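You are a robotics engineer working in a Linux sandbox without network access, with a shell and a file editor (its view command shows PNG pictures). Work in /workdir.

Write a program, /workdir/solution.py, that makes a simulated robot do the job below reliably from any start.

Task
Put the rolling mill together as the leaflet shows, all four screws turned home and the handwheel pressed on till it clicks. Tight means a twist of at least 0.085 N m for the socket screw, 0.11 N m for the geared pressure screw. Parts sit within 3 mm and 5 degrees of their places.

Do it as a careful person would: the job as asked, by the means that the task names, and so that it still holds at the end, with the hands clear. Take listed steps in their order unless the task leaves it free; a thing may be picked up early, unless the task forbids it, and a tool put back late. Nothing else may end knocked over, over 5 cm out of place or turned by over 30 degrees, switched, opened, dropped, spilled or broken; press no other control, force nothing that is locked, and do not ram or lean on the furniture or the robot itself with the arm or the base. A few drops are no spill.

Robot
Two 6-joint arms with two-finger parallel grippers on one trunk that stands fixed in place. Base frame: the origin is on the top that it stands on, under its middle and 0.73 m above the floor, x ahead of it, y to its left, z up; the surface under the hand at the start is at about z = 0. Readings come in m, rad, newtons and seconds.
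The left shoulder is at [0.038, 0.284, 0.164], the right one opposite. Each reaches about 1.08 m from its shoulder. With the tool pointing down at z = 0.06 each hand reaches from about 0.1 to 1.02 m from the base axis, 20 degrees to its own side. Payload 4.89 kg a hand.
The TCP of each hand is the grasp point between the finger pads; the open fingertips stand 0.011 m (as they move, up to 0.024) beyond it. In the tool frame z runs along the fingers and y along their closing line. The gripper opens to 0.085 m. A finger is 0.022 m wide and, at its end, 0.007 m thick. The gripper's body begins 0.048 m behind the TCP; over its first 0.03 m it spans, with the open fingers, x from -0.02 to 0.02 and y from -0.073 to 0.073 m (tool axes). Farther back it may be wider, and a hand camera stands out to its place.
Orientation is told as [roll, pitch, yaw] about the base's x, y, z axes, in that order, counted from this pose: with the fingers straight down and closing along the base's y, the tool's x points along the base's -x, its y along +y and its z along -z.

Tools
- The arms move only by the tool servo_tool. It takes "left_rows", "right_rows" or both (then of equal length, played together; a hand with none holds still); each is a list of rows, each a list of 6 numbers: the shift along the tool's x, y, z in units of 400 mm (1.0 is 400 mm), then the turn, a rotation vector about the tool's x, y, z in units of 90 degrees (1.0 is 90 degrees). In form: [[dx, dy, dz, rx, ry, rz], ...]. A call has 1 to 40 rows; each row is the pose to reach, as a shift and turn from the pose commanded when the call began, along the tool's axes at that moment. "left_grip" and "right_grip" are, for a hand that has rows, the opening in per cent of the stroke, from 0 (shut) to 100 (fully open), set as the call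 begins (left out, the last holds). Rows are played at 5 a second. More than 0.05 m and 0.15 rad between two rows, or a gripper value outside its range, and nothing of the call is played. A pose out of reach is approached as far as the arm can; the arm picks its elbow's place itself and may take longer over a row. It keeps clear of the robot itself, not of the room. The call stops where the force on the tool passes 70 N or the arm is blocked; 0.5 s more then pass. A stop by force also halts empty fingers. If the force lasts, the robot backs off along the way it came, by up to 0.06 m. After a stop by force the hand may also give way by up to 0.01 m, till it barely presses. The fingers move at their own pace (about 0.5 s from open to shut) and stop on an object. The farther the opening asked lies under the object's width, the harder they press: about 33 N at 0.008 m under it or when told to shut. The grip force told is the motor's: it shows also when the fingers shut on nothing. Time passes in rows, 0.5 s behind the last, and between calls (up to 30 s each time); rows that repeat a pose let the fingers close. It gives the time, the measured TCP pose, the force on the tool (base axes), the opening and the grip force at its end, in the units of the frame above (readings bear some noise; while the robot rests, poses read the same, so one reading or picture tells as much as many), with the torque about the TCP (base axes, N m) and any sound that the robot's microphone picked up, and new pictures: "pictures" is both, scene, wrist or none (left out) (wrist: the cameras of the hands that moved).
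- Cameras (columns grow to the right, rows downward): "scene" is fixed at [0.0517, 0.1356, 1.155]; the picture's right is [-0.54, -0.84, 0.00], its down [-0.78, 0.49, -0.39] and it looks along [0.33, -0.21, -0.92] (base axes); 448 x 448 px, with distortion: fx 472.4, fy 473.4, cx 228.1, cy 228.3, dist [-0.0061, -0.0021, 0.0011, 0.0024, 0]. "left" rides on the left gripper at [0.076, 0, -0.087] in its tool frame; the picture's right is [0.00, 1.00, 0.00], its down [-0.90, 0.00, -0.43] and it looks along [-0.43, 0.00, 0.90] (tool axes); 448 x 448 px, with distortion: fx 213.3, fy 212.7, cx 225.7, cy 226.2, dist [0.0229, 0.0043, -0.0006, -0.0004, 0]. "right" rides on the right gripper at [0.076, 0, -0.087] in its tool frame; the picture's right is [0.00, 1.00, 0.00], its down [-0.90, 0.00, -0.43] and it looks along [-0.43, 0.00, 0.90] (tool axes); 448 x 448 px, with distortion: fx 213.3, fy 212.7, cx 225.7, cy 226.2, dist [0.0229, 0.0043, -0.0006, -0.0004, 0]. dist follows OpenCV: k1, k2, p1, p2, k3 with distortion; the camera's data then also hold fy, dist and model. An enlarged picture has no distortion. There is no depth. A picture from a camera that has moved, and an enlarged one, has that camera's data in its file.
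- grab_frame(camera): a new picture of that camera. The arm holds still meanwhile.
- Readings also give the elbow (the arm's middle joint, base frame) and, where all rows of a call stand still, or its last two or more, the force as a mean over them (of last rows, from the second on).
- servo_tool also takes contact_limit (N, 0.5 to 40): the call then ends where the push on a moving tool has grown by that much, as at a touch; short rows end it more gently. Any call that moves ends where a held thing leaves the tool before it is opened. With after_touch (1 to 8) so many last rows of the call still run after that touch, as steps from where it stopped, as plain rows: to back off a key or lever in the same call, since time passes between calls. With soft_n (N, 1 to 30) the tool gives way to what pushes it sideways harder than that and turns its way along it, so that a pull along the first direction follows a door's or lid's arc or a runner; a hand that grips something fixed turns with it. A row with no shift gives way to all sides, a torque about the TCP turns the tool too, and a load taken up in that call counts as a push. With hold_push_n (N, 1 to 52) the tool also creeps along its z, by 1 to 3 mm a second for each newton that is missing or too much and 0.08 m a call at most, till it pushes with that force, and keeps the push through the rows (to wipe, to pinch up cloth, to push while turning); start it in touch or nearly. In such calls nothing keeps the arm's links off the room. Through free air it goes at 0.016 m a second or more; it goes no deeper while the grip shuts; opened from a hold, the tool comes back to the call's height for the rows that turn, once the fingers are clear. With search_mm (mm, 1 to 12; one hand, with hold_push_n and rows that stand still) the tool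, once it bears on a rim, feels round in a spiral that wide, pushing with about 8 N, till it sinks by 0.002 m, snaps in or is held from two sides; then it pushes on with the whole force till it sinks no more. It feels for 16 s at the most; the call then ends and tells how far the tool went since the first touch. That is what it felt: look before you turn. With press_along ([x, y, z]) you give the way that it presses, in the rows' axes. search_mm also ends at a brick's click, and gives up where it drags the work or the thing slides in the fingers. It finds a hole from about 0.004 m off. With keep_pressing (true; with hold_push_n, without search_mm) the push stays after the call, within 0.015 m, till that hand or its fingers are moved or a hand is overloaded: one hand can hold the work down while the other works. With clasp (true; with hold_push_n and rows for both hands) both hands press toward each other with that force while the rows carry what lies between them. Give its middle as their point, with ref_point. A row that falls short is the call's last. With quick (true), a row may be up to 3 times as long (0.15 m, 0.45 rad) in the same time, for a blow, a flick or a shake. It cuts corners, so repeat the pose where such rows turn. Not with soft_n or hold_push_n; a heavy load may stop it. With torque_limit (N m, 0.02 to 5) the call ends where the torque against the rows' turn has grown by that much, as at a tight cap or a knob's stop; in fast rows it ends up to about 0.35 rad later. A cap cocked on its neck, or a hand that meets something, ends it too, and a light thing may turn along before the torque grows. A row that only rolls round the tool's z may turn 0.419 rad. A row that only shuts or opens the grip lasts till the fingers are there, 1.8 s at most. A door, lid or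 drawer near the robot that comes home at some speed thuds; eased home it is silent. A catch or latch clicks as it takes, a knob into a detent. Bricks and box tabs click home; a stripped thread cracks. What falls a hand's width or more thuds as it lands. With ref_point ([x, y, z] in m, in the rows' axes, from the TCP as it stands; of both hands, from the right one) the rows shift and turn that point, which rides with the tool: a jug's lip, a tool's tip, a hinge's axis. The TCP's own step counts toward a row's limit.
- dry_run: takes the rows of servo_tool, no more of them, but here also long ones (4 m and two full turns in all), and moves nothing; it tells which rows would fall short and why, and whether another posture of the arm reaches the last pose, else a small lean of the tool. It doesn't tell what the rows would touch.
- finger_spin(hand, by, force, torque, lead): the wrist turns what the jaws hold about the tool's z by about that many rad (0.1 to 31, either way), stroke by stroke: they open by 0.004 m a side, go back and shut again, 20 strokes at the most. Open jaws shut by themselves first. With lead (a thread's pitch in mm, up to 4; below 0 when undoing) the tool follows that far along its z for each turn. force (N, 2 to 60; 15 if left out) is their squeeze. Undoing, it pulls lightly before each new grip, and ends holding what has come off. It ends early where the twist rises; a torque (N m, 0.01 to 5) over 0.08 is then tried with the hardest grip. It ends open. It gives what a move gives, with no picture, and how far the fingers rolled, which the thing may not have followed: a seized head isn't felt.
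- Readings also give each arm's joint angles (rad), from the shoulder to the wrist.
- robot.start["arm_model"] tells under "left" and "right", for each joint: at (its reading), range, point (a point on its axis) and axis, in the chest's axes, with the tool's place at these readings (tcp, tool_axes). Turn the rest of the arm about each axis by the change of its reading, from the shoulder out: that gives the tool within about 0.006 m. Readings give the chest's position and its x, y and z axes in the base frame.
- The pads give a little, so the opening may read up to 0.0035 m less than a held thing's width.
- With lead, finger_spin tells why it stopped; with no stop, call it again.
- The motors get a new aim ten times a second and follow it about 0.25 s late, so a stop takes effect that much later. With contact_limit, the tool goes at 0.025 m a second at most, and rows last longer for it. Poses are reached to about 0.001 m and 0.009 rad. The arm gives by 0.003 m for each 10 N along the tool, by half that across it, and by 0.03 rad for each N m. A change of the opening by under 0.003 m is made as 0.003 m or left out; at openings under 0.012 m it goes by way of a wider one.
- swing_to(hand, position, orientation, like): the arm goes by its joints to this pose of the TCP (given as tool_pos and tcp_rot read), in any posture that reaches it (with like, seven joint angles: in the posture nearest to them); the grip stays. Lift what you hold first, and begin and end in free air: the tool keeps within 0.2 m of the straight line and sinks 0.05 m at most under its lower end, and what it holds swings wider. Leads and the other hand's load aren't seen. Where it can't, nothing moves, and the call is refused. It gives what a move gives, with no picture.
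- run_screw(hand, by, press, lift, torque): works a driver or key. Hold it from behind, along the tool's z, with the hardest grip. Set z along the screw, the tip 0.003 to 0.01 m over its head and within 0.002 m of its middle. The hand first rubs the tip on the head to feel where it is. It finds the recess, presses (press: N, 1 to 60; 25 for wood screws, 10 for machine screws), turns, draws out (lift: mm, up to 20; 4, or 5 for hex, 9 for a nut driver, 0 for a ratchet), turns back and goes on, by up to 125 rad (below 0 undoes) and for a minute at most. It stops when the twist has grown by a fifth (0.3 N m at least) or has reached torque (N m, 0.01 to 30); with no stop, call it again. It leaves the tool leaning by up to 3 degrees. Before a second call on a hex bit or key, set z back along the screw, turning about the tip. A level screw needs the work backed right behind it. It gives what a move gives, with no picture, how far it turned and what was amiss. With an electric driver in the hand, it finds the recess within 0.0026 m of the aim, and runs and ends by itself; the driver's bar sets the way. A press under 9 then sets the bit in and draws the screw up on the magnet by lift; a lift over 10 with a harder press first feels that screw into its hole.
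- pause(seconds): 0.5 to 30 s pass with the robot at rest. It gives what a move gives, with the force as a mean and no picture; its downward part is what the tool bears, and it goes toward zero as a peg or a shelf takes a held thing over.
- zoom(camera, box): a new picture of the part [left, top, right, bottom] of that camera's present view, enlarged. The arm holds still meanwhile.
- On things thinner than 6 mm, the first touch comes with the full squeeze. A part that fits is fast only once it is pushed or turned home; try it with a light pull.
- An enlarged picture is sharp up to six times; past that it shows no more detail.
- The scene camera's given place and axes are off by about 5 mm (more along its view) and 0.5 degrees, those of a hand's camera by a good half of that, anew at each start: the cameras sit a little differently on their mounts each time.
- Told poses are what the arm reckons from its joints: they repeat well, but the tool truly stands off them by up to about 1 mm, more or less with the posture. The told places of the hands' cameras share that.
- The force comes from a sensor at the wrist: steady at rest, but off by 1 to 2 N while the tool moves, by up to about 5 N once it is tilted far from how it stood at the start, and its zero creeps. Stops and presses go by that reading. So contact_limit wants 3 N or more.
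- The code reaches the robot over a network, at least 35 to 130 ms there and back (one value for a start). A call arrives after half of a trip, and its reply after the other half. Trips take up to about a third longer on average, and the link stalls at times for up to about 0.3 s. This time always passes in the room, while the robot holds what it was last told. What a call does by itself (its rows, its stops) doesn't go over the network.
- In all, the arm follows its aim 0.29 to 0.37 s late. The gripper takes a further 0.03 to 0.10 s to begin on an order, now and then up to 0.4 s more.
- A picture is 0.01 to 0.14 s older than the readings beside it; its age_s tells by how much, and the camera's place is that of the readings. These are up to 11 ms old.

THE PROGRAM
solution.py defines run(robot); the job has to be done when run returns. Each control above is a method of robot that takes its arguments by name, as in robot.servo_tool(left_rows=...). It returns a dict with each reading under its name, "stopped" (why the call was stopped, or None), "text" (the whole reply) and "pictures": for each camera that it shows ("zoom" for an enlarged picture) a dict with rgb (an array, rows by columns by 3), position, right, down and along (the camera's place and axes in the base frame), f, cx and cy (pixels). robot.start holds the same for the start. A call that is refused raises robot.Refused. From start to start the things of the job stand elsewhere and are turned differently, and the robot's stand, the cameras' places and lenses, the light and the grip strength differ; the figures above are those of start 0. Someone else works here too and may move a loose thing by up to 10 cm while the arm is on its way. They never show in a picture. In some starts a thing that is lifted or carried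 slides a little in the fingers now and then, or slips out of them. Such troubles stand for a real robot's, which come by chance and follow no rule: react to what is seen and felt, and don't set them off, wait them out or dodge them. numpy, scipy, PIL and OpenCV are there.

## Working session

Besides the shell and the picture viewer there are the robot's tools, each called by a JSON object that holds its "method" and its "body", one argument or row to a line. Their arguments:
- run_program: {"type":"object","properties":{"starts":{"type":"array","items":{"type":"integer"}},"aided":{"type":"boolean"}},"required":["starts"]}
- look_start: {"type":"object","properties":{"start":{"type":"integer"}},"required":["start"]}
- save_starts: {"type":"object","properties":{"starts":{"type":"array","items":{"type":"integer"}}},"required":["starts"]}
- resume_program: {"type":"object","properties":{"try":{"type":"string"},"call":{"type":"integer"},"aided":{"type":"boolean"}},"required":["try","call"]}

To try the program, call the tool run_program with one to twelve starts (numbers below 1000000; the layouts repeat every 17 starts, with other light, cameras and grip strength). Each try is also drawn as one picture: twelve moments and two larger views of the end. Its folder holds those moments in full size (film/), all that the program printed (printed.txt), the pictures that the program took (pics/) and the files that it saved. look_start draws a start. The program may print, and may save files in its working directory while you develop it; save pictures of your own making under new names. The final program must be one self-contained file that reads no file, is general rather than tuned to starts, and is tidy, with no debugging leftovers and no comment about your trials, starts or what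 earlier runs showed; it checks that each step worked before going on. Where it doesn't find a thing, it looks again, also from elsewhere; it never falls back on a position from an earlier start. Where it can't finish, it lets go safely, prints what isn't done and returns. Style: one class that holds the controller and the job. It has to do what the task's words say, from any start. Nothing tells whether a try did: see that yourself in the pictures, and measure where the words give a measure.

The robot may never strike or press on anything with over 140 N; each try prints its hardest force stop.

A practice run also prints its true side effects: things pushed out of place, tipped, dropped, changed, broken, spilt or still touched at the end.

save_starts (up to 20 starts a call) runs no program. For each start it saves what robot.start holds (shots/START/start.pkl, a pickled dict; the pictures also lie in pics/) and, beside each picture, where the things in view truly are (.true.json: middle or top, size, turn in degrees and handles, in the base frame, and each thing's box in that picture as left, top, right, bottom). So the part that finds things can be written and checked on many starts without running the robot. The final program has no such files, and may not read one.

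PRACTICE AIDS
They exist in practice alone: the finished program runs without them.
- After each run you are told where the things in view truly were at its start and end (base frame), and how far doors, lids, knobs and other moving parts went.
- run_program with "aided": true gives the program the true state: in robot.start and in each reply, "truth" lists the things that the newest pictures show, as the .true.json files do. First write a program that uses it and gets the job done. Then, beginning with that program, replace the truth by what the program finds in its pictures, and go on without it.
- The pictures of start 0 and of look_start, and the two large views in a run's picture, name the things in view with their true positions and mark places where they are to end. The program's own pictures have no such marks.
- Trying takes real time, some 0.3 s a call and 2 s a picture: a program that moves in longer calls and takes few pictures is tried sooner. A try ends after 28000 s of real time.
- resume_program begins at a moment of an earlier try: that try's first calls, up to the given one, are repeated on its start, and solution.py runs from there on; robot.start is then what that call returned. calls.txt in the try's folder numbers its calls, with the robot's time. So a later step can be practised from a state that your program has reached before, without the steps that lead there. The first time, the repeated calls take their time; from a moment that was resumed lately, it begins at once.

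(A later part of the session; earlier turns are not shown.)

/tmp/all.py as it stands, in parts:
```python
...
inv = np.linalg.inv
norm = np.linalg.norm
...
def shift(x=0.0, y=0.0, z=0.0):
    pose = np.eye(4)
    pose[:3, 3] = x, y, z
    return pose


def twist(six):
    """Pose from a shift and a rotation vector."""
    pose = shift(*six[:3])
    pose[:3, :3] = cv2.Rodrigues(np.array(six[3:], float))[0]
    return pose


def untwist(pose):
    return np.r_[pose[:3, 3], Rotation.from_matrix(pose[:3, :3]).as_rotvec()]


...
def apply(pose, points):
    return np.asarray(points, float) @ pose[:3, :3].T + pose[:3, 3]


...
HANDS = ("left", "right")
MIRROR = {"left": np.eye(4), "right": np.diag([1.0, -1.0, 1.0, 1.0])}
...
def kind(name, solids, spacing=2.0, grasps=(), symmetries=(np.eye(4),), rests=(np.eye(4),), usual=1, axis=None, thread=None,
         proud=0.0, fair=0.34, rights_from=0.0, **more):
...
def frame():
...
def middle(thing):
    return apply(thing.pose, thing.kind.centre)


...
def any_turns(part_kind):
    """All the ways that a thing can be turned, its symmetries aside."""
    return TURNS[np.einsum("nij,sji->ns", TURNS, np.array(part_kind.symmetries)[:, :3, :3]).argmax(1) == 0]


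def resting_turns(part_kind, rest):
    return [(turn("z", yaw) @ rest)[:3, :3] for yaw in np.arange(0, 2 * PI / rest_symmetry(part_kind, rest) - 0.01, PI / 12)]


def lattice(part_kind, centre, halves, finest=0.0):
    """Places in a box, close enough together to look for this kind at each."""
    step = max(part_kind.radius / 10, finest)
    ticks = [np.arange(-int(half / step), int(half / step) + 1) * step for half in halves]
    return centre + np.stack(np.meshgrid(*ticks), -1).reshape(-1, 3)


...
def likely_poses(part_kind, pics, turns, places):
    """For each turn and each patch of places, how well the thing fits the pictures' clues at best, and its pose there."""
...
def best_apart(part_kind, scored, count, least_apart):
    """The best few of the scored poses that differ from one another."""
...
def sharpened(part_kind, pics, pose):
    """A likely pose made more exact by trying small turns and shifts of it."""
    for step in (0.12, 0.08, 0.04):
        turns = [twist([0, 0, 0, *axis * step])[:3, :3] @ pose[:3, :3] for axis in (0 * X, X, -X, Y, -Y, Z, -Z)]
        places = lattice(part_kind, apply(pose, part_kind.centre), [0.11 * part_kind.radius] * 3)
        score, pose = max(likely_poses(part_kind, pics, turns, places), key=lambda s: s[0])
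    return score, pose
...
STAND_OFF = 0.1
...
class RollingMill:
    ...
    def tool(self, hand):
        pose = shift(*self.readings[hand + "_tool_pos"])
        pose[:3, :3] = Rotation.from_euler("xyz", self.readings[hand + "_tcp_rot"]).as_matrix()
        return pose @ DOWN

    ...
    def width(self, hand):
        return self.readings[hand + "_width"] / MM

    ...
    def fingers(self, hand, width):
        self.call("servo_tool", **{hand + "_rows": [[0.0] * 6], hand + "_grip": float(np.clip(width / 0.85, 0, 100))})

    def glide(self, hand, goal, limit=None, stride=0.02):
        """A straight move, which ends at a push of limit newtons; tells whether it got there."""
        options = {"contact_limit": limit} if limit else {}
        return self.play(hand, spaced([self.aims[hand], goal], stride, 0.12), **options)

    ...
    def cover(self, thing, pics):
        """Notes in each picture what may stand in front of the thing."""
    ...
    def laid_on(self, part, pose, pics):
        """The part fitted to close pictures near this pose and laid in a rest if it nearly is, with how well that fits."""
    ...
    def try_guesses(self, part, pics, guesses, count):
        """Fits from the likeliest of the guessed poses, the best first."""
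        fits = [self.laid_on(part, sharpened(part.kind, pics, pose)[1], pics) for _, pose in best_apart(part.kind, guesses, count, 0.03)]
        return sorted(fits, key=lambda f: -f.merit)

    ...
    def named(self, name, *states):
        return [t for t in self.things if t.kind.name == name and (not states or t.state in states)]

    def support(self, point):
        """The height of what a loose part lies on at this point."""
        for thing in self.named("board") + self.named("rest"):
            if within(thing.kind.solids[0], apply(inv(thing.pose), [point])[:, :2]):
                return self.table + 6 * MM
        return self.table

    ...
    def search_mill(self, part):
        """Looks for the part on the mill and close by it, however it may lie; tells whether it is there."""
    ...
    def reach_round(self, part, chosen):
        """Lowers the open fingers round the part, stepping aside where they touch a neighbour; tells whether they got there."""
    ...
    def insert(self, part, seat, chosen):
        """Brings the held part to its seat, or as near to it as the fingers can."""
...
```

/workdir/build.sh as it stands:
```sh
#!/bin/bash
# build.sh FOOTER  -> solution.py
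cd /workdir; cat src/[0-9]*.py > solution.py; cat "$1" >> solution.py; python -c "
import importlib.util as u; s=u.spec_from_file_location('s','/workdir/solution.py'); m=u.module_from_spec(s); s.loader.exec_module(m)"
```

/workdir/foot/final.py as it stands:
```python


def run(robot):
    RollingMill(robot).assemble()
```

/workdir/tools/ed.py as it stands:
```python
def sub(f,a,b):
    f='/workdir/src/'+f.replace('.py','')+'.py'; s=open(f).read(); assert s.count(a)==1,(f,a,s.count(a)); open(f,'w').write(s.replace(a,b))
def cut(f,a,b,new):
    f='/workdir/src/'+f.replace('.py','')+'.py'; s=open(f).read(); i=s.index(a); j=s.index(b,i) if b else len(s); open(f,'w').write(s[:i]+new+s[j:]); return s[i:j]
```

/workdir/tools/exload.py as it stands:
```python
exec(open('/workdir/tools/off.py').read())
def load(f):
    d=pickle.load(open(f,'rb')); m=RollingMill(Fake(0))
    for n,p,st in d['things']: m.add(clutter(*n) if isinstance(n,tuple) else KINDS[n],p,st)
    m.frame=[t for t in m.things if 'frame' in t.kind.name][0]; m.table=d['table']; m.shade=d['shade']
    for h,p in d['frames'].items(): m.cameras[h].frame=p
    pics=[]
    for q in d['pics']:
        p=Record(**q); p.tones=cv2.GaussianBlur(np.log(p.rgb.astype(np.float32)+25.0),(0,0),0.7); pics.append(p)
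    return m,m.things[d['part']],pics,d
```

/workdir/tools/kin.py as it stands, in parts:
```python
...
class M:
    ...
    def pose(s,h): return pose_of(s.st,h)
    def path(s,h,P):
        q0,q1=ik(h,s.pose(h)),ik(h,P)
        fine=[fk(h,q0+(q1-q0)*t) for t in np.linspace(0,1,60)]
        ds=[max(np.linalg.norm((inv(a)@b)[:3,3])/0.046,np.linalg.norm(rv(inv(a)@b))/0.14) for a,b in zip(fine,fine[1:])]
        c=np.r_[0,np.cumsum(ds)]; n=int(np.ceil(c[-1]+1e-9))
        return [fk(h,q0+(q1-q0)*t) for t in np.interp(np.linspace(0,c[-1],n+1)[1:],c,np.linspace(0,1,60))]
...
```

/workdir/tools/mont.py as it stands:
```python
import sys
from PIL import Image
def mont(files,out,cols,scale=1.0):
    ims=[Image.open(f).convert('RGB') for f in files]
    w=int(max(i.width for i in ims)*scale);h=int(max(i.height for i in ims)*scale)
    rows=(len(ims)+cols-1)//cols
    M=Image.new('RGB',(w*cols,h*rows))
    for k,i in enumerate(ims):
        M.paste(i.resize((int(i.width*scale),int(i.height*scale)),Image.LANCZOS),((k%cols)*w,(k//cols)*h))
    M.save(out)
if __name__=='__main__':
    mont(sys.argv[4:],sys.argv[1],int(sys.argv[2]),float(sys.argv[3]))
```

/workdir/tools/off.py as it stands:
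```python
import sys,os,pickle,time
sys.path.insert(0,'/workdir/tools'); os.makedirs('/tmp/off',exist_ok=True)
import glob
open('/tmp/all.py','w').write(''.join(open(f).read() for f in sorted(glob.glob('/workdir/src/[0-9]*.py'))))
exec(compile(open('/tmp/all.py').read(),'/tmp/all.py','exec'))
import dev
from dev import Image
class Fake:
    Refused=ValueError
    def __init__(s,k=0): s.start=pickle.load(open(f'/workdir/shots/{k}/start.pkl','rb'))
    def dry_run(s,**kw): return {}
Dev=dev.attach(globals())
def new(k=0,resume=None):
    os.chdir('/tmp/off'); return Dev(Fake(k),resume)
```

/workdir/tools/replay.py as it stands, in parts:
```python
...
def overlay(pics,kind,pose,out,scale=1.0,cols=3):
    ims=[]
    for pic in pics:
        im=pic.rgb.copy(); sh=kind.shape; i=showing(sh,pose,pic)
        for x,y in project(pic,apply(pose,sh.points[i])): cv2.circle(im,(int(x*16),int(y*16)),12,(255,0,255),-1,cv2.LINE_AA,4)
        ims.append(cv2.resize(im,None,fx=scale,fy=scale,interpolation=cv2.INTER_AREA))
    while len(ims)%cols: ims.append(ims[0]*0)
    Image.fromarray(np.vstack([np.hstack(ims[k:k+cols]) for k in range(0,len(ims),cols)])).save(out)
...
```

View /tmp/ex.png

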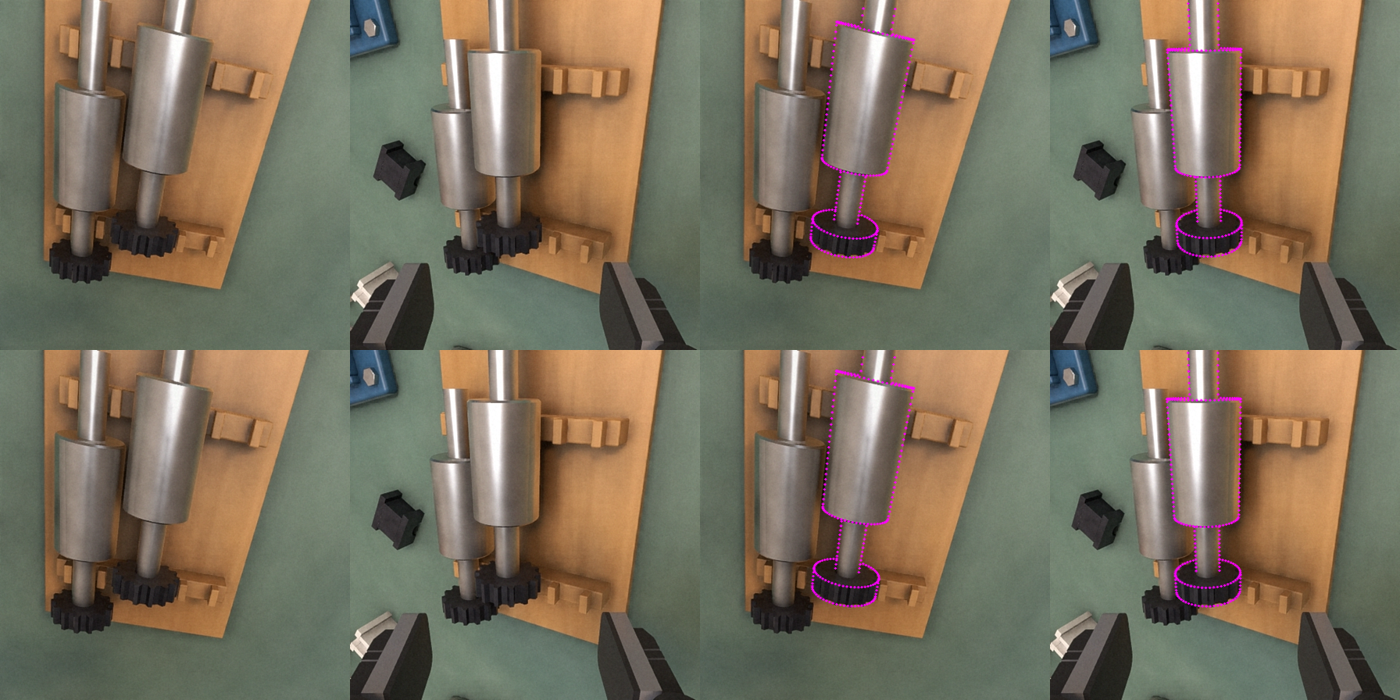

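```bash
cd /workdir && python - <<'EOF'
import sys; sys.path.insert(0,'/workdir/tools')
from ed import sub
# D guarded lift
sub('70_handle','''        arrived, small = self.reach_round(part, chosen), part.kind.radius < 0.02
''','''        arrived, small = self.reach_round(part, chosen), part.kind.radius < 0.02
        free = self.force(hand)
''')
sub('70_handle','''        if not arrived or not least < self.width(hand) < width + 3:
            self.fingers(hand, chosen.opening)
            self.glide(hand, self.tool(hand) @ shift(z=-STAND_OFF))
            self.barred[hand].append(tool)
            raise RuntimeError(f"the fingers missed the {part.kind.name}")
        part.hand, slip = hand, untwist(inv(self.tool(hand)) @ tool) * [1, 0, 1, 0, 1, 0]
        self.held = Record(hand=hand, part=part, grasp=chosen.grasp, width=self.width(hand), nominal=inv(tool) @ part.pose,
                           grip=twist(slip) @ inv(tool) @ part.pose, taken=chosen)
        self.glide(hand, shift(z=0.04) @ self.aims[hand], stride=0.01)
''','''        trouble = f"the fingers missed the {part.kind.name}"
        if arrived and least < self.width(hand) < width + 3:
            part.hand, slip, low = hand, untwist(inv(self.tool(hand)) @ tool) * [1, 0, 1, 0, 1, 0], self.aims[hand]
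            self.held = Record(hand=hand, part=part, grasp=chosen.grasp, width=self.width(hand), nominal=inv(tool) @ part.pose,
                               grip=twist(slip) @ inv(tool) @ part.pose, taken=chosen)
            if self.glide(hand, shift(z=0.04) @ low, 24, 0.01) or norm(self.force(hand) - free) < 16:
                return
            self.glide(hand, low)
            self.held, trouble = None, f"the {part.kind.name} is stuck"
        self.fingers(hand, chosen.opening)
        self.glide(hand, self.tool(hand) @ shift(z=-STAND_OFF))
        self.barred[hand].append(tool)
        raise RuntimeError(trouble)
''')
sub('50_control','''    def rows(self, hand, poses):''','''    def force(self, hand):
        return np.array(self.readings[hand + "_ft_force"])

    def rows(self, hand, poses):''')
sub('75_drive','''free, slack = np.array(self.readings[hand + "_ft_force"]), self.readings''','''free, slack = self.force(hand), self.readings''')
sub('75_drive','''(self.readings[hand + "_ft_force"] - free)''','''(self.force(hand) - free)''')
# F doubts about a hand
sub('50_control','''        self.barred = {hand: [] for hand in HANDS}
''','''        self.barred, self.doubts = {hand: [] for hand in HANDS}, collections.Counter()
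''')
sub('70_handle','''pick.cost += pick.place.cost + 1.5 * (self.cameras[hand].frame is None)''','''pick.cost += pick.place.cost + self.reluctance(hand)''')
sub('70_handle','''pick.cost += hold.cost - hold.grasp.cost + 1.5 * (self.cameras[hand].frame is None)''','''pick.cost += hold.cost - hold.grasp.cost + self.reluctance(hand)''')
sub('70_handle','''                part.state = "lost"
                raise RuntimeError(f"the {part.kind.name} is not where it was")''','''                part.state = "lost"
                self.doubts[hand] += 1
                raise RuntimeError(f"the {part.kind.name} is not where it was")''')
sub('62_close','''    def hand_for(self, point):
        """The hand that is best placed to look at a point."""
        return min(HANDS, key=lambda hand: -point[1] * MIRROR[hand][1, 1] + 0.3 * (self.cameras[hand].frame is None))
''','''    def reluctance(self, hand):
        """What speaks against a hand: that its camera is still to be measured, or keeps missing the part."""
        return 1.5 * (self.cameras[hand].frame is None) + 3 * max(0, self.doubts[hand] - 1)

    def hand_for(self, point):
        """The hand that is best placed to look at a point."""
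        return min(HANDS, key=lambda hand: -point[1] * MIRROR[hand][1, 1] + 0.2 * self.reluctance(hand))
''')
# G, H
sub('80_job','''        part.state = "mounted"
        self.set_frame''','''        part.state, self.doubts["seat"] = "mounted", 0
        self.set_frame''')
sub('80_job','''        """The part that is at this seat already, or None."""
        for part in self.named(name, "loose", "mounted"):''','''        """The part that is at this seat already and has not been found wanting there again and again, or None."""
        for part in self.named(name, "loose", "mounted") if self.doubts["seat"] % 3 < 2 else ():''')
sub('80_job','''            part.state = "lost"
            raise RuntimeError(f"the {name} is not on its seat")''','''            part.state = "lost"
            self.doubts["seat"] += 1
            raise RuntimeError(f"the {name} is not on its seat")''')
sub('80_job','''        self.barred = {hand: [] for hand in HANDS}
        for _ in range(8):''','''        self.barred, self.doubts = {hand: [] for hand in HANDS}, collections.Counter()
        for _ in range(12):''')
EOF
./build.sh foot/final.py; grep -n "FORCED\|MILL\|TROUBLE\|FAILED\|SEARCH" runs/039_start65/log.txt | cut -c1-150 | head -60
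```

```text
156:[241 t283 r441] FORCED bearing 0.12 [378.4  -32.9  160.07]
159:[244 t286 r443] TROUBLE the bearing slipped out
161:[245 t288 r445] SEARCH bearing [378.5  -32.9  159.97] true off [  -0.5    -0.1  -102.97]
169:[263 t329 r507] MILL True [378.21 -32.77  56.5 ]
270:[366 t467 r666] TROUBLE the fingers missed the saddle
283:[382 t485 r691] FORCED saddle 0.53 [401.27  -1.79 176.07]
286:[385 t489 r694] TROUBLE the saddle slipped out
288:[386 t491 r696] SEARCH saddle [378.27 -32.35 169.67] true off [ 132.73   65.35 -152.67]
297:[408 t529 r761] MILL False [377.98 -31.56  74.54]
313:[444 t562 r804] TROUBLE the saddle is not where it was
315:[445 t565 r807] SEARCH saddle [415.38 227.39  19.63] true off [-52.38  13.61  -0.63]
415:[567 t717 r1056] FORCED short roller 0.41 [364.5  -49.42 175.48]
418:[570 t721 r1061] TROUBLE the short roller slipped out
420:[571 t722 r1064] SEARCH short roller [378.11 -74.42 172.58] true off [ -0.11  10.42 -43.58]
426:[587 t744 r1103] MILL False [376.39 -69.43 101.29]
467:[755 t875 r1372] TROUBLE the short roller is not to be found
468:[755 t875 r1372] SEARCH short roller [378.11 -74.42 172.58] true off [ -0.11  10.42 -43.58]
474:[770 t895 r1407] MILL False [376.34 -69.18 100.71]
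521:[951 t1043 r1693] TROUBLE the short roller is not to be found
529:[951 t1043 r1693] FAILED 5 the short roller is not to be found
544:[967 t1064 r1728] FORCED block 0.28 [380.53 -14.12 161.74]
547:[970 t1067 r1733] TROUBLE the block slipped out
549:[971 t1069 r1736] SEARCH block [378.28 -32.76 162.23] true off [  46.72   91.76 -145.23]
561:[998 t1129 r1849] MILL True [425.29  58.15  17.46]
616:[1054 t1208 r1990] TROUBLE the block does not go in
661:[1101 t1280 r2123] TROUBLE the block does not go in
705:[1145 t1346 r2237] TROUBLE the block does not go in
733:[1145 t1346 r2237] FAILED 6 'enough'
780:[1190 t1408 r2323] TROUBLE the block does not go in
832:[1240 t1479 r2447] TROUBLE the block does not go in
876:[1285 t1546 r2531] TROUBLE the block does not go in
927:[1333 t1615 r2639] TROUBLE the block does not go in
955:[1333 t1615 r2639] FAILED 7 'enough'
1038:[1417 t1744 r2832] TROUBLE the socket screw is not where it was
1040:[1418 t1748 r2835] SEARCH socket screw [ 191.27 -192.19    5.25] true off [  0.73 -66.81  -1.25]
1067:[1468 t1815 r2921] FORCED socket screw 0.90 [330.98 -92.94 224.64]
1070:[1471 t1820 r2923] TROUBLE the socket screw slipped out
1072:[1472 t1821 r2925] SEARCH socket screw [348.06 -50.   223.75] true off [-190.06  -75.   -219.75]
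1091:[1512 t1881 r2994] MILL True [458.97  49.06   5.54]
1099:[1524 t1895 r3013] TROUBLE the socket screw is not where it was
1101:[1525 t1898 r3015] SEARCH socket screw [458.97  49.06   5.54] true off [-300.97 -174.06   -1.54]
1128:[1581 t1958 r3104] TROUBLE the socket screw is not where it was
1155:[1581 t1958 r3104] FAILED 10 'enough'
1169:[1597 t1986 r3130] FORCED geared screw 0.60 [371.78 -75.96 236.73]
1172:[1600 t1991 r3133] TROUBLE the geared screw slipped out
1174:[1601 t1992 r3134] SEARCH geared screw [377.99 -32.48 215.63] true off [-114.99   -7.52 -194.63]
1180:[1616 t2013 r3162] MILL False [379.48 -33.32 149.88]
1253:[1720 t2186 r3353] FORCED tee 0.32 [395.06 -86.03 232.03]
1256:[1723 t2190 r3358] TROUBLE the tee slipped out
1258:[1724 t2192 r3360] SEARCH tee [377.85 -80.4  204.43] true off [ 142.15   35.4  -188.43]
1264:[1740 t2214 r3426] MILL False [378.62 -76.17 175.35]
1343:[1864 t2486 r3771] TROUBLE the fingers find no hold on the tee
```

```bash
cd /workdir && sed -i 's/self.doubts\["seat"\] % 3 < 2/self.doubts["seat"] < 2/' src/80_job.py; sed -n 420,427p runs/039_start65/log.txt | cut -c1-220; ls runs/039_start65/ | grep "_05[6-9]"; python tools/exshow.py /workdir/runs/039_start65/ex_0587.pkl | tail -1
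```

```text
[571 t722 r1064] SEARCH short roller [378.11 -74.42 172.58] true off [ -0.11  10.42 -43.58]
[574 t728 r1072]  travel left [380. 600. 450.] True err [-0.1   0.5   0.7   0.    0.   -0.29]
[577 t735 r1082]  travel right [379.17 -40.82 275.61] True err [ 0.65 -0.8  -1.72  0.06  0.06  0.16]
[580 t738 r1088]  travel right [349.05 -70.08 275.61] True err [-0.37  0.48  0.03 -0.15 -0.06 -0.11]
[583 t742 r1094]  travel right [379.17 -99.33 275.61] True err [ 0.26 -0.52 -0.41  0.   -0.06  0.  ]
[586 t744 r1098]  travel right [338.85 -46.34 272.64] True err [ 0.26  0.15  0.04 -0.   -0.17 -0.11]
[587 t744 r1103] MILL False [376.39 -69.43 101.29]
[590 t753 r1114]  travel right [ 418.11 -174.42  450.  ] True err [ 0.51  0.22  0.3  -0.23  0.    0.  ]
ex_0560.pkl
mill_0587.pklTraceback (most recent call last):
  File "/workdir/tools/exshow.py", line 10, in <module>
    m,part,pics,d=load(f); hand=pics[0].hand; m.cameras[hand].shade=shade_of(os.path.dirname(f))[hand]; m.table=d['frames'][hand][2,3]
                  ~~~~^^^
  File "<string>", line 3, in load
FileNotFoundError: [Errno 2] No such file or directory: '/workdir/runs/039_start65/ex_0587.pkl'
```

View /tmp/ex.png

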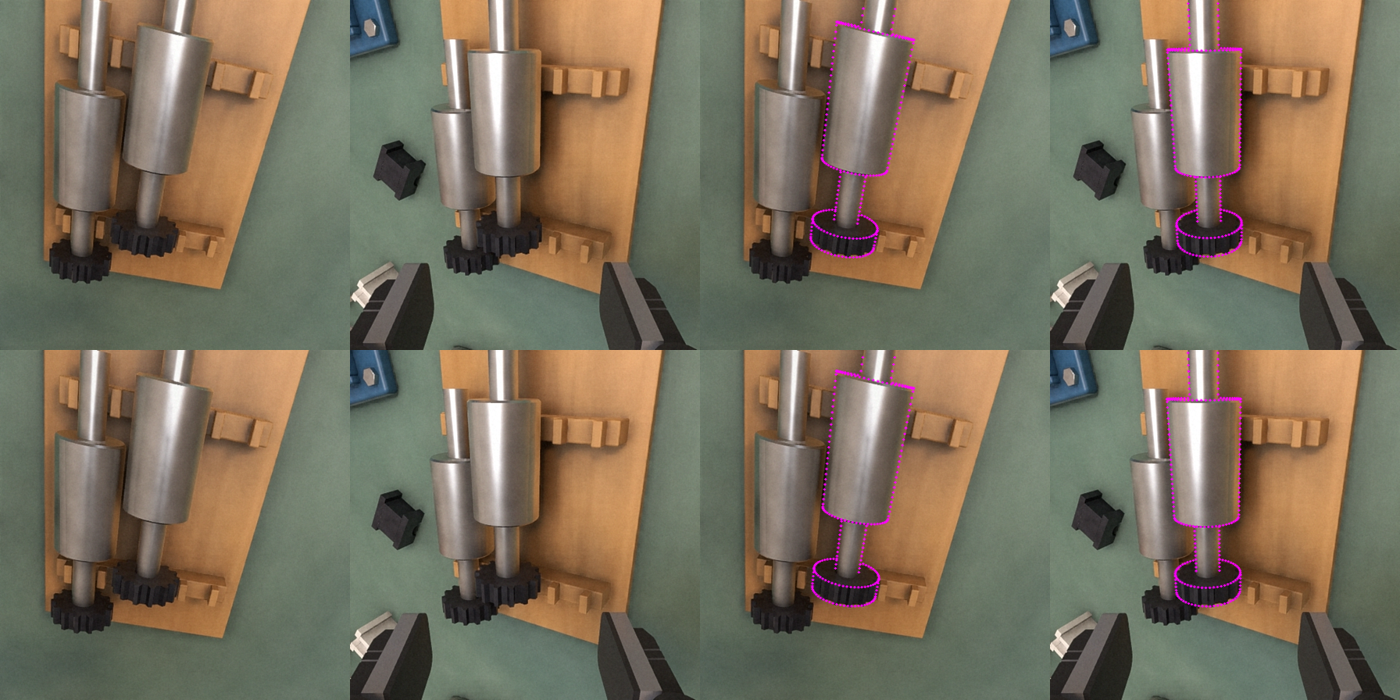

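```bash
cd /workdir && cat > tools/milltest.py <<'EOF'
exec(open('/workdir/tools/exload.py').read())
exec(open('/workdir/tools/replay.py').read().split('\n',1)[1])
show='-s' in sys.argv
for f in [a for a in sys.argv[1:] if a!='-s']:
    m,part,pics,d=load(f); hand=pics[0].hand; m.cameras[hand].shade=d['shade'][hand]
    for t in m.things: t.seat=None
    it=iter(pics); m.use=lambda h:None; m.hand_for=lambda p:hand; m.travel=lambda *a:True
    def snap(*a): return next(it)
    m.snap=snap; cands=[]
    m.inspect=lambda p:cands.append(p.pose) and False
    L=[]; orig=m.laid_on
    def lo(p,pose,pics):
        r=orig(p,pose,pics); L.append(r); return r
    m.laid_on=lo; t0=time.time()
    try: m.search_mill(part)
    except StopIteration: print(f,'few pics'); continue
    K=part.kind; known=[middle(t) for t in m.things if t is not part and t.kind is K and t.state!='lost']
    T=[t for t in d['truth'] or [] if K.name.split()[-1] in t['name'] and K.name.split()[0] in t['name'] and all(norm(np.array(t['centre'])-c)>0.008 for c in known)]
    rel=[((np.array(t['centre'])-m.frame.pose[:3,3])*1000).round().astype(int).tolist()+[t['tilt']] for t in T]
    dist=lambda p:min([norm(np.array(t['centre'])-apply(p,K.centre))*1000 for t in T]+[999])
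    print(f[-21:-4],K.name,rel,'%.0fs'%(time.time()-t0),'cands',['%.0f'%dist(p) for p in cands],' '.join('%.2f/%.0f@%.0f'%(r.score,r.merit,dist(r.pose)) for r in sorted(L,key=lambda r:-r.merit)[:4]),'best@%.0f'%min(dist(r.pose) for r in L),flush=True)
    if show: overlay(pics,K,max(L,key=lambda r:r.merit).pose,'/tmp/ex.png',0.7,4)
EOF
ls /workdir/runs/*/mill_*.pkl | wc -l; ls /workdir/runs/*/mill_*.pkl | OMP_NUM_THREADS=1 timeout 570 xargs -P 2 -n 4 python tools/milltest.py 2>&1 | cut -c1-190
```

```text
55
start48/mill_1350 geared screw [[-226, 29, 14, 56]] 8s cands [] 0.16/-64@324 0.15/-69@320 0.13/-92@321 0.12/-127@299 best@299
start25/mill_0186 saddle [[-84, 21, 15, 90]] 12s cands ['1', '2'] 0.72/378@1 0.72/378@1 0.72/378@1 0.72/378@1 best@1
start40/mill_0522 block [[112, 22, 9, 0]] 25s cands [] 0.25/-4@10 0.24/-5@12 0.24/-5@7 0.21/-31@9 best@6
start48/mill_1447 tee [[79, -29, 21, 0]] 29s cands ['1'] 0.62/335@1 0.62/335@1 0.62/331@1 0.00/-201@5 best@1
start48/mill_0190 long roller [[-161, 144, 42, 90]] 3s cands [] 0.18/-19@349 0.14/-37@328 0.09/-53@283 0.11/-56@315 best@258
start48/mill_1803 wheel [[-8, -85, 46, 76]] 4s cands ['8', '13'] 0.60/126@8 0.25/-7@13 0.21/-9@10 0.24/-10@25 best@4
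/workdir/runs/038_start52/mill_0277.pkl few pics
/workdir/runs/038_start52/mill_0342.pkl few pics
/workdir/runs/038_start52/mill_0568.pkl few pics
/workdir/runs/038_start52/mill_0690.pkl few pics
/workdir/runs/038_start52/mill_0756.pkl few pics
start57/mill_0332 long roller [[-72, 399, 18, 90]] 3s cands [] 0.16/-28@493 0.14/-39@401 0.13/-40@384 0.14/-49@369 best@369
start57/mill_0552 long roller [[-72, 399, 18, 90]] 3s cands [] 0.15/-28@496 0.14/-42@402 0.14/-43@377 0.13/-55@481 best@367
start57/mill_0763 long roller [[-72, 399, 18, 90]] 3s cands [] 0.14/-34@410 0.13/-41@476 0.13/-53@369 0.12/-56@393 best@365
start57/mill_0971 long roller [[-72, 399, 18, 90]] 3s cands [] 0.14/-34@411 0.15/-39@482 0.15/-39@379 0.10/-53@369 best@369
start57/mill_1185 long roller [[-72, 399, 18, 90]] 3s cands [] 0.23/-6@542 0.15/-35@486 0.13/-43@379 0.12/-54@388 best@377
start48/mill_1157 bridge [[58, -158, 40, 15]] 18s cands [] 0.12/-62@62 0.16/-63@50 0.11/-69@61 0.09/-93@80 best@50
start57/mill_1390 long roller [[-72, 399, 18, 90]] 3s cands [] 0.15/-33@410 0.14/-41@482 0.12/-44@412 0.12/-49@402 best@377
start58/mill_0249 long roller [[-28, 203, 41, 78]] 3s cands ['324'] 0.26/-1@324 0.21/-7@340 0.12/-47@295 0.13/-49@305 best@93
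start58/mill_0853 bridge [[139, -45, 17, 140]] 18s cands [] 0.10/-142@111 0.10/-149@100 0.09/-163@72 0.10/-163@121 best@43
start58/mill_1293 tee [[-1, 0, 160, 0]] 33s cands ['31'] 0.63/286@31 0.62/285@31 0.13/-66@39 0.13/-87@39 best@6
start51/mill_0504 saddle [[-101, 100, 16, 90]] 11s cands ['1', '10'] 0.60/256@1 0.60/255@1 0.58/212@2 0.57/169@4 best@1
start58/mill_1665 wheel [[26, -74, 46, 81]] 5s cands ['1'] 0.63/114@1 0.21/-12@22 0.27/-24@18 0.18/-27@33 best@1
start51/mill_0628 short roller [[0, 3, 103, 90]] 3s cands [] 0.15/-34@111 0.13/-40@100 0.00/-70@69 0.11/-72@95 best@51
start51/mill_0278 bearing [[150, 75, 17, 90]] 27s cands [] 0.16/-39@222 0.14/-49@224 0.13/-55@233 0.14/-58@223 best@219
start51/mill_0669 block [[-119, -46, 16, 154]] 33s cands [] 0.25/-5@9 0.18/-23@182 0.20/-28@10 0.09/-34@100 best@4
start51/mill_0959 socket screw [[12, -248, 10, 83], [-83, -56, 4, 83]] 10s cands ['1', '3'] 0.65/179@1 0.65/179@1 0.62/158@1 0.53/111@3 best@1
start51/mill_1040 geared screw [[-61, 20, 19, 36], [109, -18, 21, 180]] 7s cands [] 0.00/-146@15 0.00/-147@14 0.00/-161@15 0.00/-163@11 best@11
start51/mill_0345 bearing [[150, 75, 17, 90]] 28s cands [] 0.04/-23@146 0.00/-31@153 0.16/-39@164 0.11/-50@170 best@146
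start55/mill_0620 short roller [[1, 7, 103, 90]] 3s cands [] 0.16/-37@81 0.13/-38@102 0.00/-48@81 0.10/-63@97 best@27
start51/mill_1139 tee [[24, -53, 160, 0]] 35s cands ['0'] 0.60/404@0 0.26/15@5 0.19/-72@10 0.18/-90@6 best@0
start55/mill_0663 block [[5, 50, 129, 38]] 28s cands ['1'] 0.53/176@1 0.24/1@3 0.24/-8@4 0.18/-39@3 best@1
start55/mill_0911 socket screw [[-70, 58, 4, 83], [109, -97, 4, 83]] 8s cands ['1', '4'] 0.69/187@1 0.58/139@1 0.59/104@4 0.56/103@4 best@1
start55/mill_0987 geared screw [[97, 139, 21, 180]] 7s cands ['1'] 0.52/159@1 0.52/157@1 0.16/-36@12 0.12/-54@14 best@1
start55/mill_0226 bearing [[98, 227, 16, 90]] 26s cands [] 0.20/-13@151 0.20/-17@147 0.21/-18@129 0.17/-25@149 best@129
start55/mill_0485 saddle [[71, 137, 16, 90]] 15s cands ['1', '9'] 0.65/231@1 0.65/230@1 0.36/49@9 0.35/42@7 best@1
start61/mill_0704 short roller [[0, 210, 19, 90]] 3s cands [] 0.18/-22@96 0.09/-46@197 0.11/-49@126 0.13/-55@290 best@65
start55/mill_1091 tee [[-355, 475, -714, 114]] 30s cands [] 0.11/-84@999 0.11/-97@999 0.12/-113@999 0.12/-119@999 best@999
start61/mill_0797 block [[178, 259, 10, 0]] 24s cands [] 0.11/-5@328 0.20/-6@271 0.07/-8@290 0.15/-21@262 best@244
start55/mill_1290 tee [[-355, 475, -714, 114]] 28s cands [] 0.13/-89@999 0.12/-89@999 0.12/-92@999 0.13/-100@999 best@999
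start61/mill_1053 socket screw [[-26, -27, 48, 180], [23, -383, 10, 113]] 8s cands ['81', '14'] 0.34/15@81 0.32/11@14 0.26/5@14 0.26/2@12 best@10
start61/mill_1138 socket screw [[23, -383, 10, 113]] 8s cands ['327', '357'] 0.34/15@327 0.29/9@357 0.27/4@336 0.25/4@335 best@323
start61/mill_1368 geared screw [[33, 108, 22, 0]] 9s cands [] 0.19/-29@9 0.18/-42@19 0.17/-51@16 0.16/-53@12 best@1
start61/mill_0237 bearing [[0, 215, 10, 180]] 24s cands [] 0.21/-1@301 0.13/-12@300 0.11/-20@298 0.18/-21@111 best@111
start61/mill_0469 saddle [[-134, 100, 20, 0], [84, 74, 20, 180]] 13s cands ['4', '4'] 0.57/178@4 0.57/178@4 0.57/178@4 0.58/139@4 best@4
start65/mill_0398 saddle [[133, 113, 17, 90], [-15, 321, 19, 0]] 16s cands [] 0.20/-8@176 0.19/-20@185 0.20/-29@165 0.16/-32@202 best@21
start61/mill_1473 tee [[-16, -92, 17, 114]] 35s cands [] 0.12/-72@40 0.00/-127@23 0.00/-129@8 0.08/-136@227 best@8
start65/mill_0587 short roller [[0, 16, 129, 112]] 4s cands [] 0.12/-42@54 0.00/-47@81 0.00/-56@159 0.11/-63@35 best@13
start65/mill_0770 short roller [[0, 16, 129, 112]] 3s cands [] 0.13/-41@56 0.00/-59@112 0.05/-61@113 0.10/-63@98 best@20
start65/mill_0986 block [[47, 139, 17, 46]] 29s cands ['35', '6'] 0.33/21@35 0.30/20@6 0.35/19@36 0.30/17@34 best@4
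start61/mill_1641 tee [[-16, -92, 17, 114]] 37s cands [] 0.14/-57@36 0.07/-134@229 0.00/-135@10 0.00/-136@21 best@10
start65/mill_1487 socket screw [[119, -247, 10, 83], [-220, -45, 4, 83]] 10s cands ['343', '351'] 0.41/26@343 0.39/20@351 0.44/20@350 0.39/20@343 best@340
start65/mill_1616 geared screw [[-115, 40, 21, 180]] 11s cands [] 0.00/-151@11 0.00/-158@12 0.00/-161@16 0.00/-165@14 best@9
start65/mill_0257 bearing [[0, 47, 57, 0]] 31s cands ['8', '7'] 0.37/60@8 0.31/25@7 0.32/14@8 0.27/12@6 best@5
start65/mill_1740 tee [[142, 35, 16, 114]] 42s cands [] 0.10/-145@192 0.08/-146@179 0.09/-155@168 0.11/-170@198 best@154
```

```bash
cd /workdir && for f in 039_start51/mill_1040 039_start61/mill_1473 039_start65/mill_0587 039_start61/mill_1368; do python - $f <<'EOF'
import sys,pickle,numpy as np
from PIL import Image
d=pickle.load(open('/workdir/runs/'+sys.argv[1]+'.pkl','rb'))
Image.fromarray(np.hstack([p['rgb'] for p in d['pics']])).save('/tmp/m_'+sys.argv[1][-4:]+'.png')
EOF
done; python tools/mont.py /tmp/a.png 1 0.65 /tmp/m_1040.png /tmp/m_1473.png /tmp/m_0587.png /tmp/m_1368.png
```

```text
(no output)
```

View /tmp/a.png

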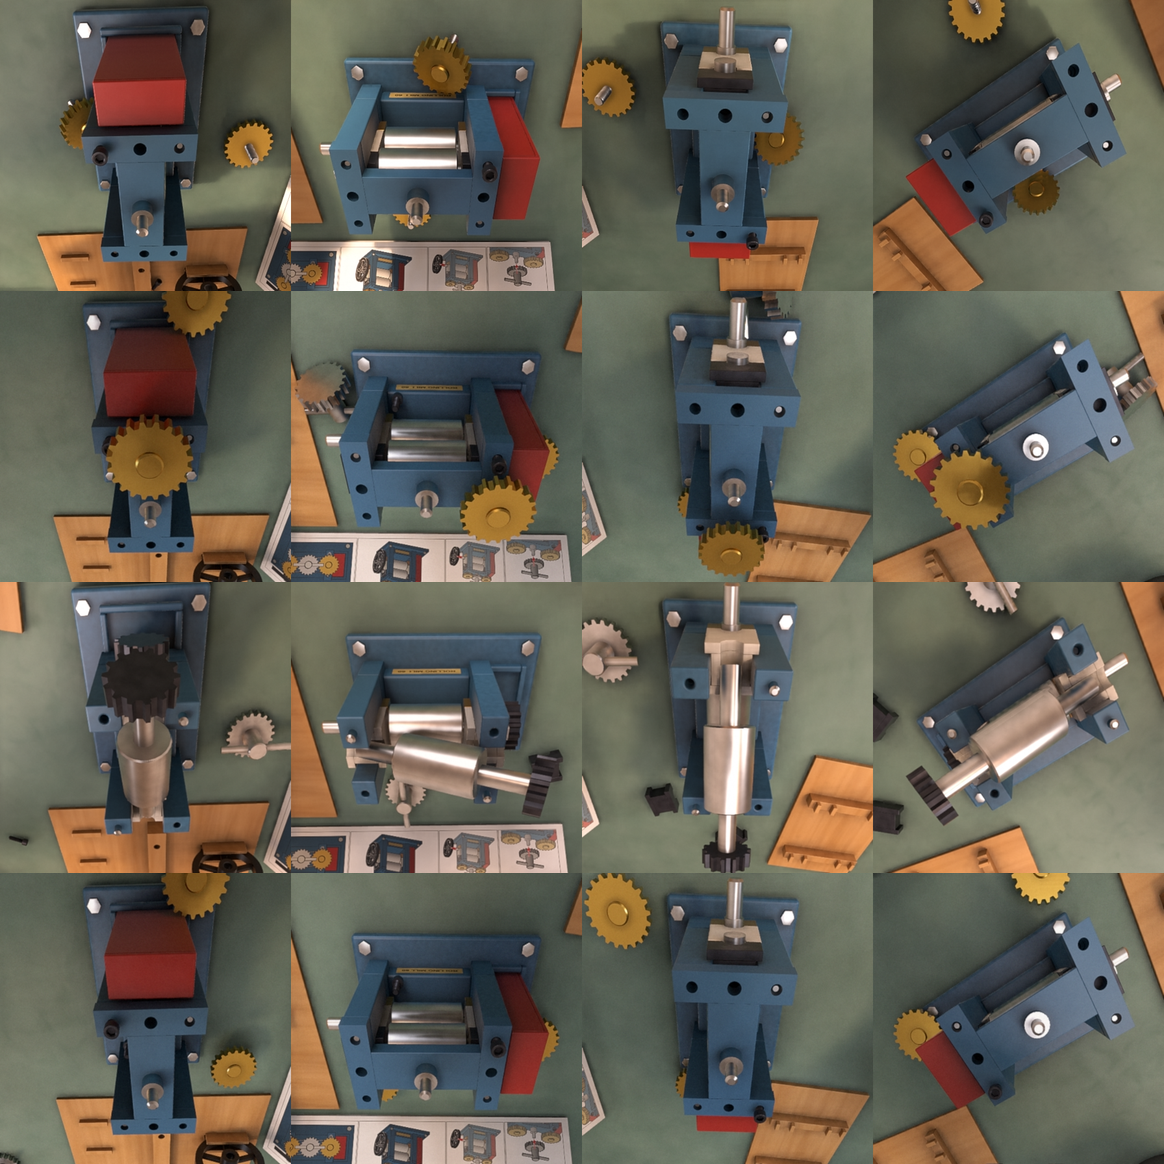

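```bash
cd /workdir && python - <<'EOF'
import sys; sys.path.insert(0,'/workdir/tools')
from ed import sub,cut
sub('62_close','''    def try_guesses(self, part, pics, guesses, count):
        """Fits from the likeliest of the guessed poses, the best first."""
        fits = [self.laid_on(part, sharpened(part.kind, pics, pose)[1], pics) for _, pose in best_apart(part.kind, guesses, count, 0.03)]
        return sorted(fits, key=lambda f: -f.merit)
''','''    def try_guesses(self, part, pics, guesses, count, telling=None):
        """Fits from the likeliest of the guessed poses, which are first made more exact by the telling pictures."""
        return [self.laid_on(part, sharpened(part.kind, telling or pics, pose)[1], pics)
                for _, pose in best_apart(part.kind, guesses, count, 0.03)]
''')
sub('65_survey','''        places, guesses = places[(room > 0.6 * thinnest) & (room < 0.8 * radius)], []
        self.note_clues(hand, part, pics, centre)
        for pair in zip(pics, pics[1:]):
            guesses += likely_poses(part.kind, pair, any_turns(part.kind)[::3], places)
        fits = self.try_guesses(part, pics, guesses, 12)
''','''        places, turns, fits = places[(room > 0.6 * thinnest) & (room < 0.8 * radius)], any_turns(part.kind), []
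        self.note_clues(hand, part, pics, centre)
        for pair in itertools.combinations(pics, 2):
            guesses = likely_poses(part.kind, pair, turns[::len(turns) // 700 + 1], places)
            fits += self.try_guesses(part, pics, guesses, 3, pair)
        for pic in pics:
            fits += self.try_guesses(part, pics, self.resting_guesses(part.kind, [pic], centre, [0.12, 0.15, 0]), 2, [pic])
''')
sub('62_close','''        for rest in part_kind.rests:
            place = [*centre[:2], self.support(centre) + apply(rest, part_kind.centre)[2]]
            guesses += likely_poses(part_kind, pics, resting_turns(part_kind, rest), lattice(part_kind, place, [0.016, 0.016, 0]))
''','''        guesses += self.resting_guesses(part_kind, pics, centre, [0.016, 0.016, 0])
''')
sub('62_close','''    def note_clues(self''','''    def resting_guesses(self, part_kind, pics, centre, halves):
        """Likely poses of a part that lies in one of its rests round about a point."""
        guesses = []
        for rest in part_kind.rests:
            place = [*centre[:2], self.support(centre) + apply(rest, part_kind.centre)[2]]
            guesses += likely_poses(part_kind, pics, resting_turns(part_kind, rest), lattice(part_kind, place, halves))
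        return guesses

    def note_clues(self''')
EOF
R=/workdir/runs; echo $R/039_start51/mill_1040.pkl $R/039_start61/mill_1473.pkl $R/039_start65/mill_0587.pkl $R/039_start61/mill_1368.pkl $R/039_start55/mill_0620.pkl $R/039_start51/mill_0669.pkl $R/033_start40/mill_0522.pkl $R/039_start61/mill_1053.pkl $R/039_start65/mill_1616.pkl $R/039_start65/mill_0986.pkl $R/039_start65/mill_0257.pkl $R/039_start51/mill_0628.pkl | OMP_NUM_THREADS=1 timeout 570 xargs -P 2 -n 2 python tools/milltest.py 2>&1 | cut -c1-190
```

```text
start65/mill_0587 short roller [[0, 16, 129, 112]] 12s cands ['0'] 0.50/171@0 0.24/-3@9 0.23/-11@19 0.21/-18@13 best@0
start51/mill_1040 geared screw [[-61, 20, 19, 36], [109, -18, 21, 180]] 24s cands ['1', '1'] 0.59/272@1 0.59/271@1 0.51/145@1 0.00/-32@82 best@1
start61/mill_1368 geared screw [[33, 108, 22, 0]] 25s cands ['3', '5'] 0.59/164@3 0.57/136@5 0.52/116@5 0.39/52@5 best@3
start55/mill_0620 short roller [[1, 7, 103, 90]] 10s cands [] 0.00/-8@98 0.00/-13@102 0.00/-22@98 0.18/-27@142 best@34
start61/mill_1473 tee [[-16, -92, 17, 114]] 66s cands [] 0.00/-19@45 0.16/-23@42 0.00/-25@44 0.18/-36@25 best@5
start51/mill_0669 block [[-119, -46, 16, 154]] 54s cands ['7', '7'] 0.31/34@7 0.35/33@7 0.30/14@6 0.00/0@138 best@3
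start65/mill_1616 geared screw [[-115, 40, 21, 180]] 22s cands ['1'] 0.57/247@1 0.57/245@1 0.57/245@1 0.13/-25@149 best@1
start40/mill_0522 block [[112, 22, 9, 0]] 54s cands ['2', '1'] 0.67/271@2 0.67/271@2 0.67/271@2 0.67/270@2 best@1
start65/mill_0986 block [[47, 139, 17, 46]] 52s cands ['4', '7'] 0.41/53@4 0.39/48@3 0.30/21@7 0.30/17@6 best@3
start61/mill_1053 socket screw [[-26, -27, 48, 180], [23, -383, 10, 113]] 36s cands ['140', '86'] 0.39/29@140 0.36/15@86 0.33/14@81 0.34/13@138 best@12
start65/mill_0257 bearing [[0, 47, 57, 0]] 49s cands ['1', '128'] 0.72/243@1 0.61/140@128 0.37/60@8 0.36/45@8 best@1
start51/mill_0628 short roller [[0, 3, 103, 90]] 13s cands [] 0.00/-27@92 0.14/-34@107 0.00/-36@91 0.16/-37@76 best@19
```

```bash
cd /workdir && cat > /tmp/t3.py <<'EOF'
exec(open('/workdir/tools/exload.py').read())
exec(open('/workdir/tools/replay.py').read().split('\n',1)[1])
m,part,pics,d=load('/workdir/runs/039_start61/mill_1473.pkl'); hand=pics[0].hand; m.cameras[hand].shade=d['shade'][hand]
T=[t for t in d['truth'] if 'tee' in t['name']][0]; print(T)
c=np.array(T['centre']); m.note_clues(hand,part,pics,apply(m.frame.pose,[0,0.01,0.06]))
g=likely_poses(part.kind,pics[1:2]+pics[3:],any_turns(part.kind),lattice(part.kind,c,[0.008,0.008,0.008]))
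F=m.try_guesses(part,pics,g,10,pics[1:2]+pics[3:])
for f in F: print(round(f.score,2),round(f.merit),(apply(f.pose,part.kind.centre)-c)*1000,f.pose[2,:3])
b=max(F,key=lambda f:f.merit); part.pose=b.pose; m.cover(part,pics); overlay(pics[1:],part.kind,b.pose,'/tmp/ex.png',1.0,3)
print([ (r[2,:3], apply(r,part.kind.centre)[2]) for r in part.kind.rests])
EOF
python /tmp/t3.py; grep -n "SEARCH tee" -A14 runs/039_start61/log.txt | grep -v travel | cut -c1-200 | head -20
```

```text
{'name': 'geared tee handle', 'centre': [0.363, -0.473, 0.016], 'size': [0.07, 0.045, 0.042], 'yaw': -83.0, 'tilt': 114, 'foot_top_z': [-0.02, 0.053]}
0.0 -130 [-7.18 -1.28 -5.7 ] [ 0.29  0.87 -0.39]
0.0 -128 [-5.34 -4.47 -7.44] [-0.37 -0.83 -0.42]
0.0 -127 [-5.53 -4.39 -7.66] [-0.37 -0.83 -0.42]
0.0 -114 [ -8.39  -0.23 -11.33] [-0.07 -0.95 -0.32]
0.0 -108 [ -8.51  -3.26 -14.29] [-0.01 -0.95 -0.32]
0.0 -120 [ -6.69  -3.18 -11.16] [-0.16 -0.89 -0.43]
0.0 -149 [ 0.21 -1.66 -1.24] [-0.36  0.84 -0.41]
0.0 -115 [ -7.52  -4.59 -12.19] [-0.49 -0.83 -0.26]
0.49 160 [ 0.05 -1.63 -1.34] [-0.89  0.21 -0.41]
0.0 -150 [ 0.25 -1.81 -1.54] [ 0.36 -0.84 -0.41]
[(array([0., 0., 1.]), np.float64(0.021)), (array([-0.91,  0.  , -0.41]), np.float64(0.01798443736844498)), (array([-0.,  0., -1.]), np.float64(0.021))]
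1105:[1461 t2145 r3249] SEARCH tee [ 376.87 -390.55  201.45] true off [ -13.87  -82.45 -185.45]
1110-[1473 t2157 r3323] MILL False [ 376.7  -377.45  174.48]
1112-[1477 t2195 r3353]  call servo_tool right {'right_grip': 100.0} w85.1 g0 F [-0.2  0.4 -1. ] T [-0.05 -0.02  0.01] {}
1114-[1491 t2198 r3368] find tee [(0.2, 364, -482, 20), (0.2, 586, 12, 20), (0.17, 623, 25, 17)]
--
1145:[1629 t2351 r3613] SEARCH tee [ 376.87 -390.55  201.45] true off [ -13.87  -82.45 -185.45]
1150-[1641 t2366 r3673] MILL False [ 376.4  -378.35  174.32]
1153-[1658 t2405 r3711] find tee [(0.25, 279, 85, 17), (0.24, 338, 83, 20), (0.23, 280, 1, 20)]
1157-[1666 t2420 r3732] examined tee False [279.3   85.2   18.69] up [-0.91  0.   -0.41] true off [  83.7  -558.2    -2.69] 0.17/-52(289) 0.15/-60(284) 0.14/-75(115) 0.14/-75(115)
```

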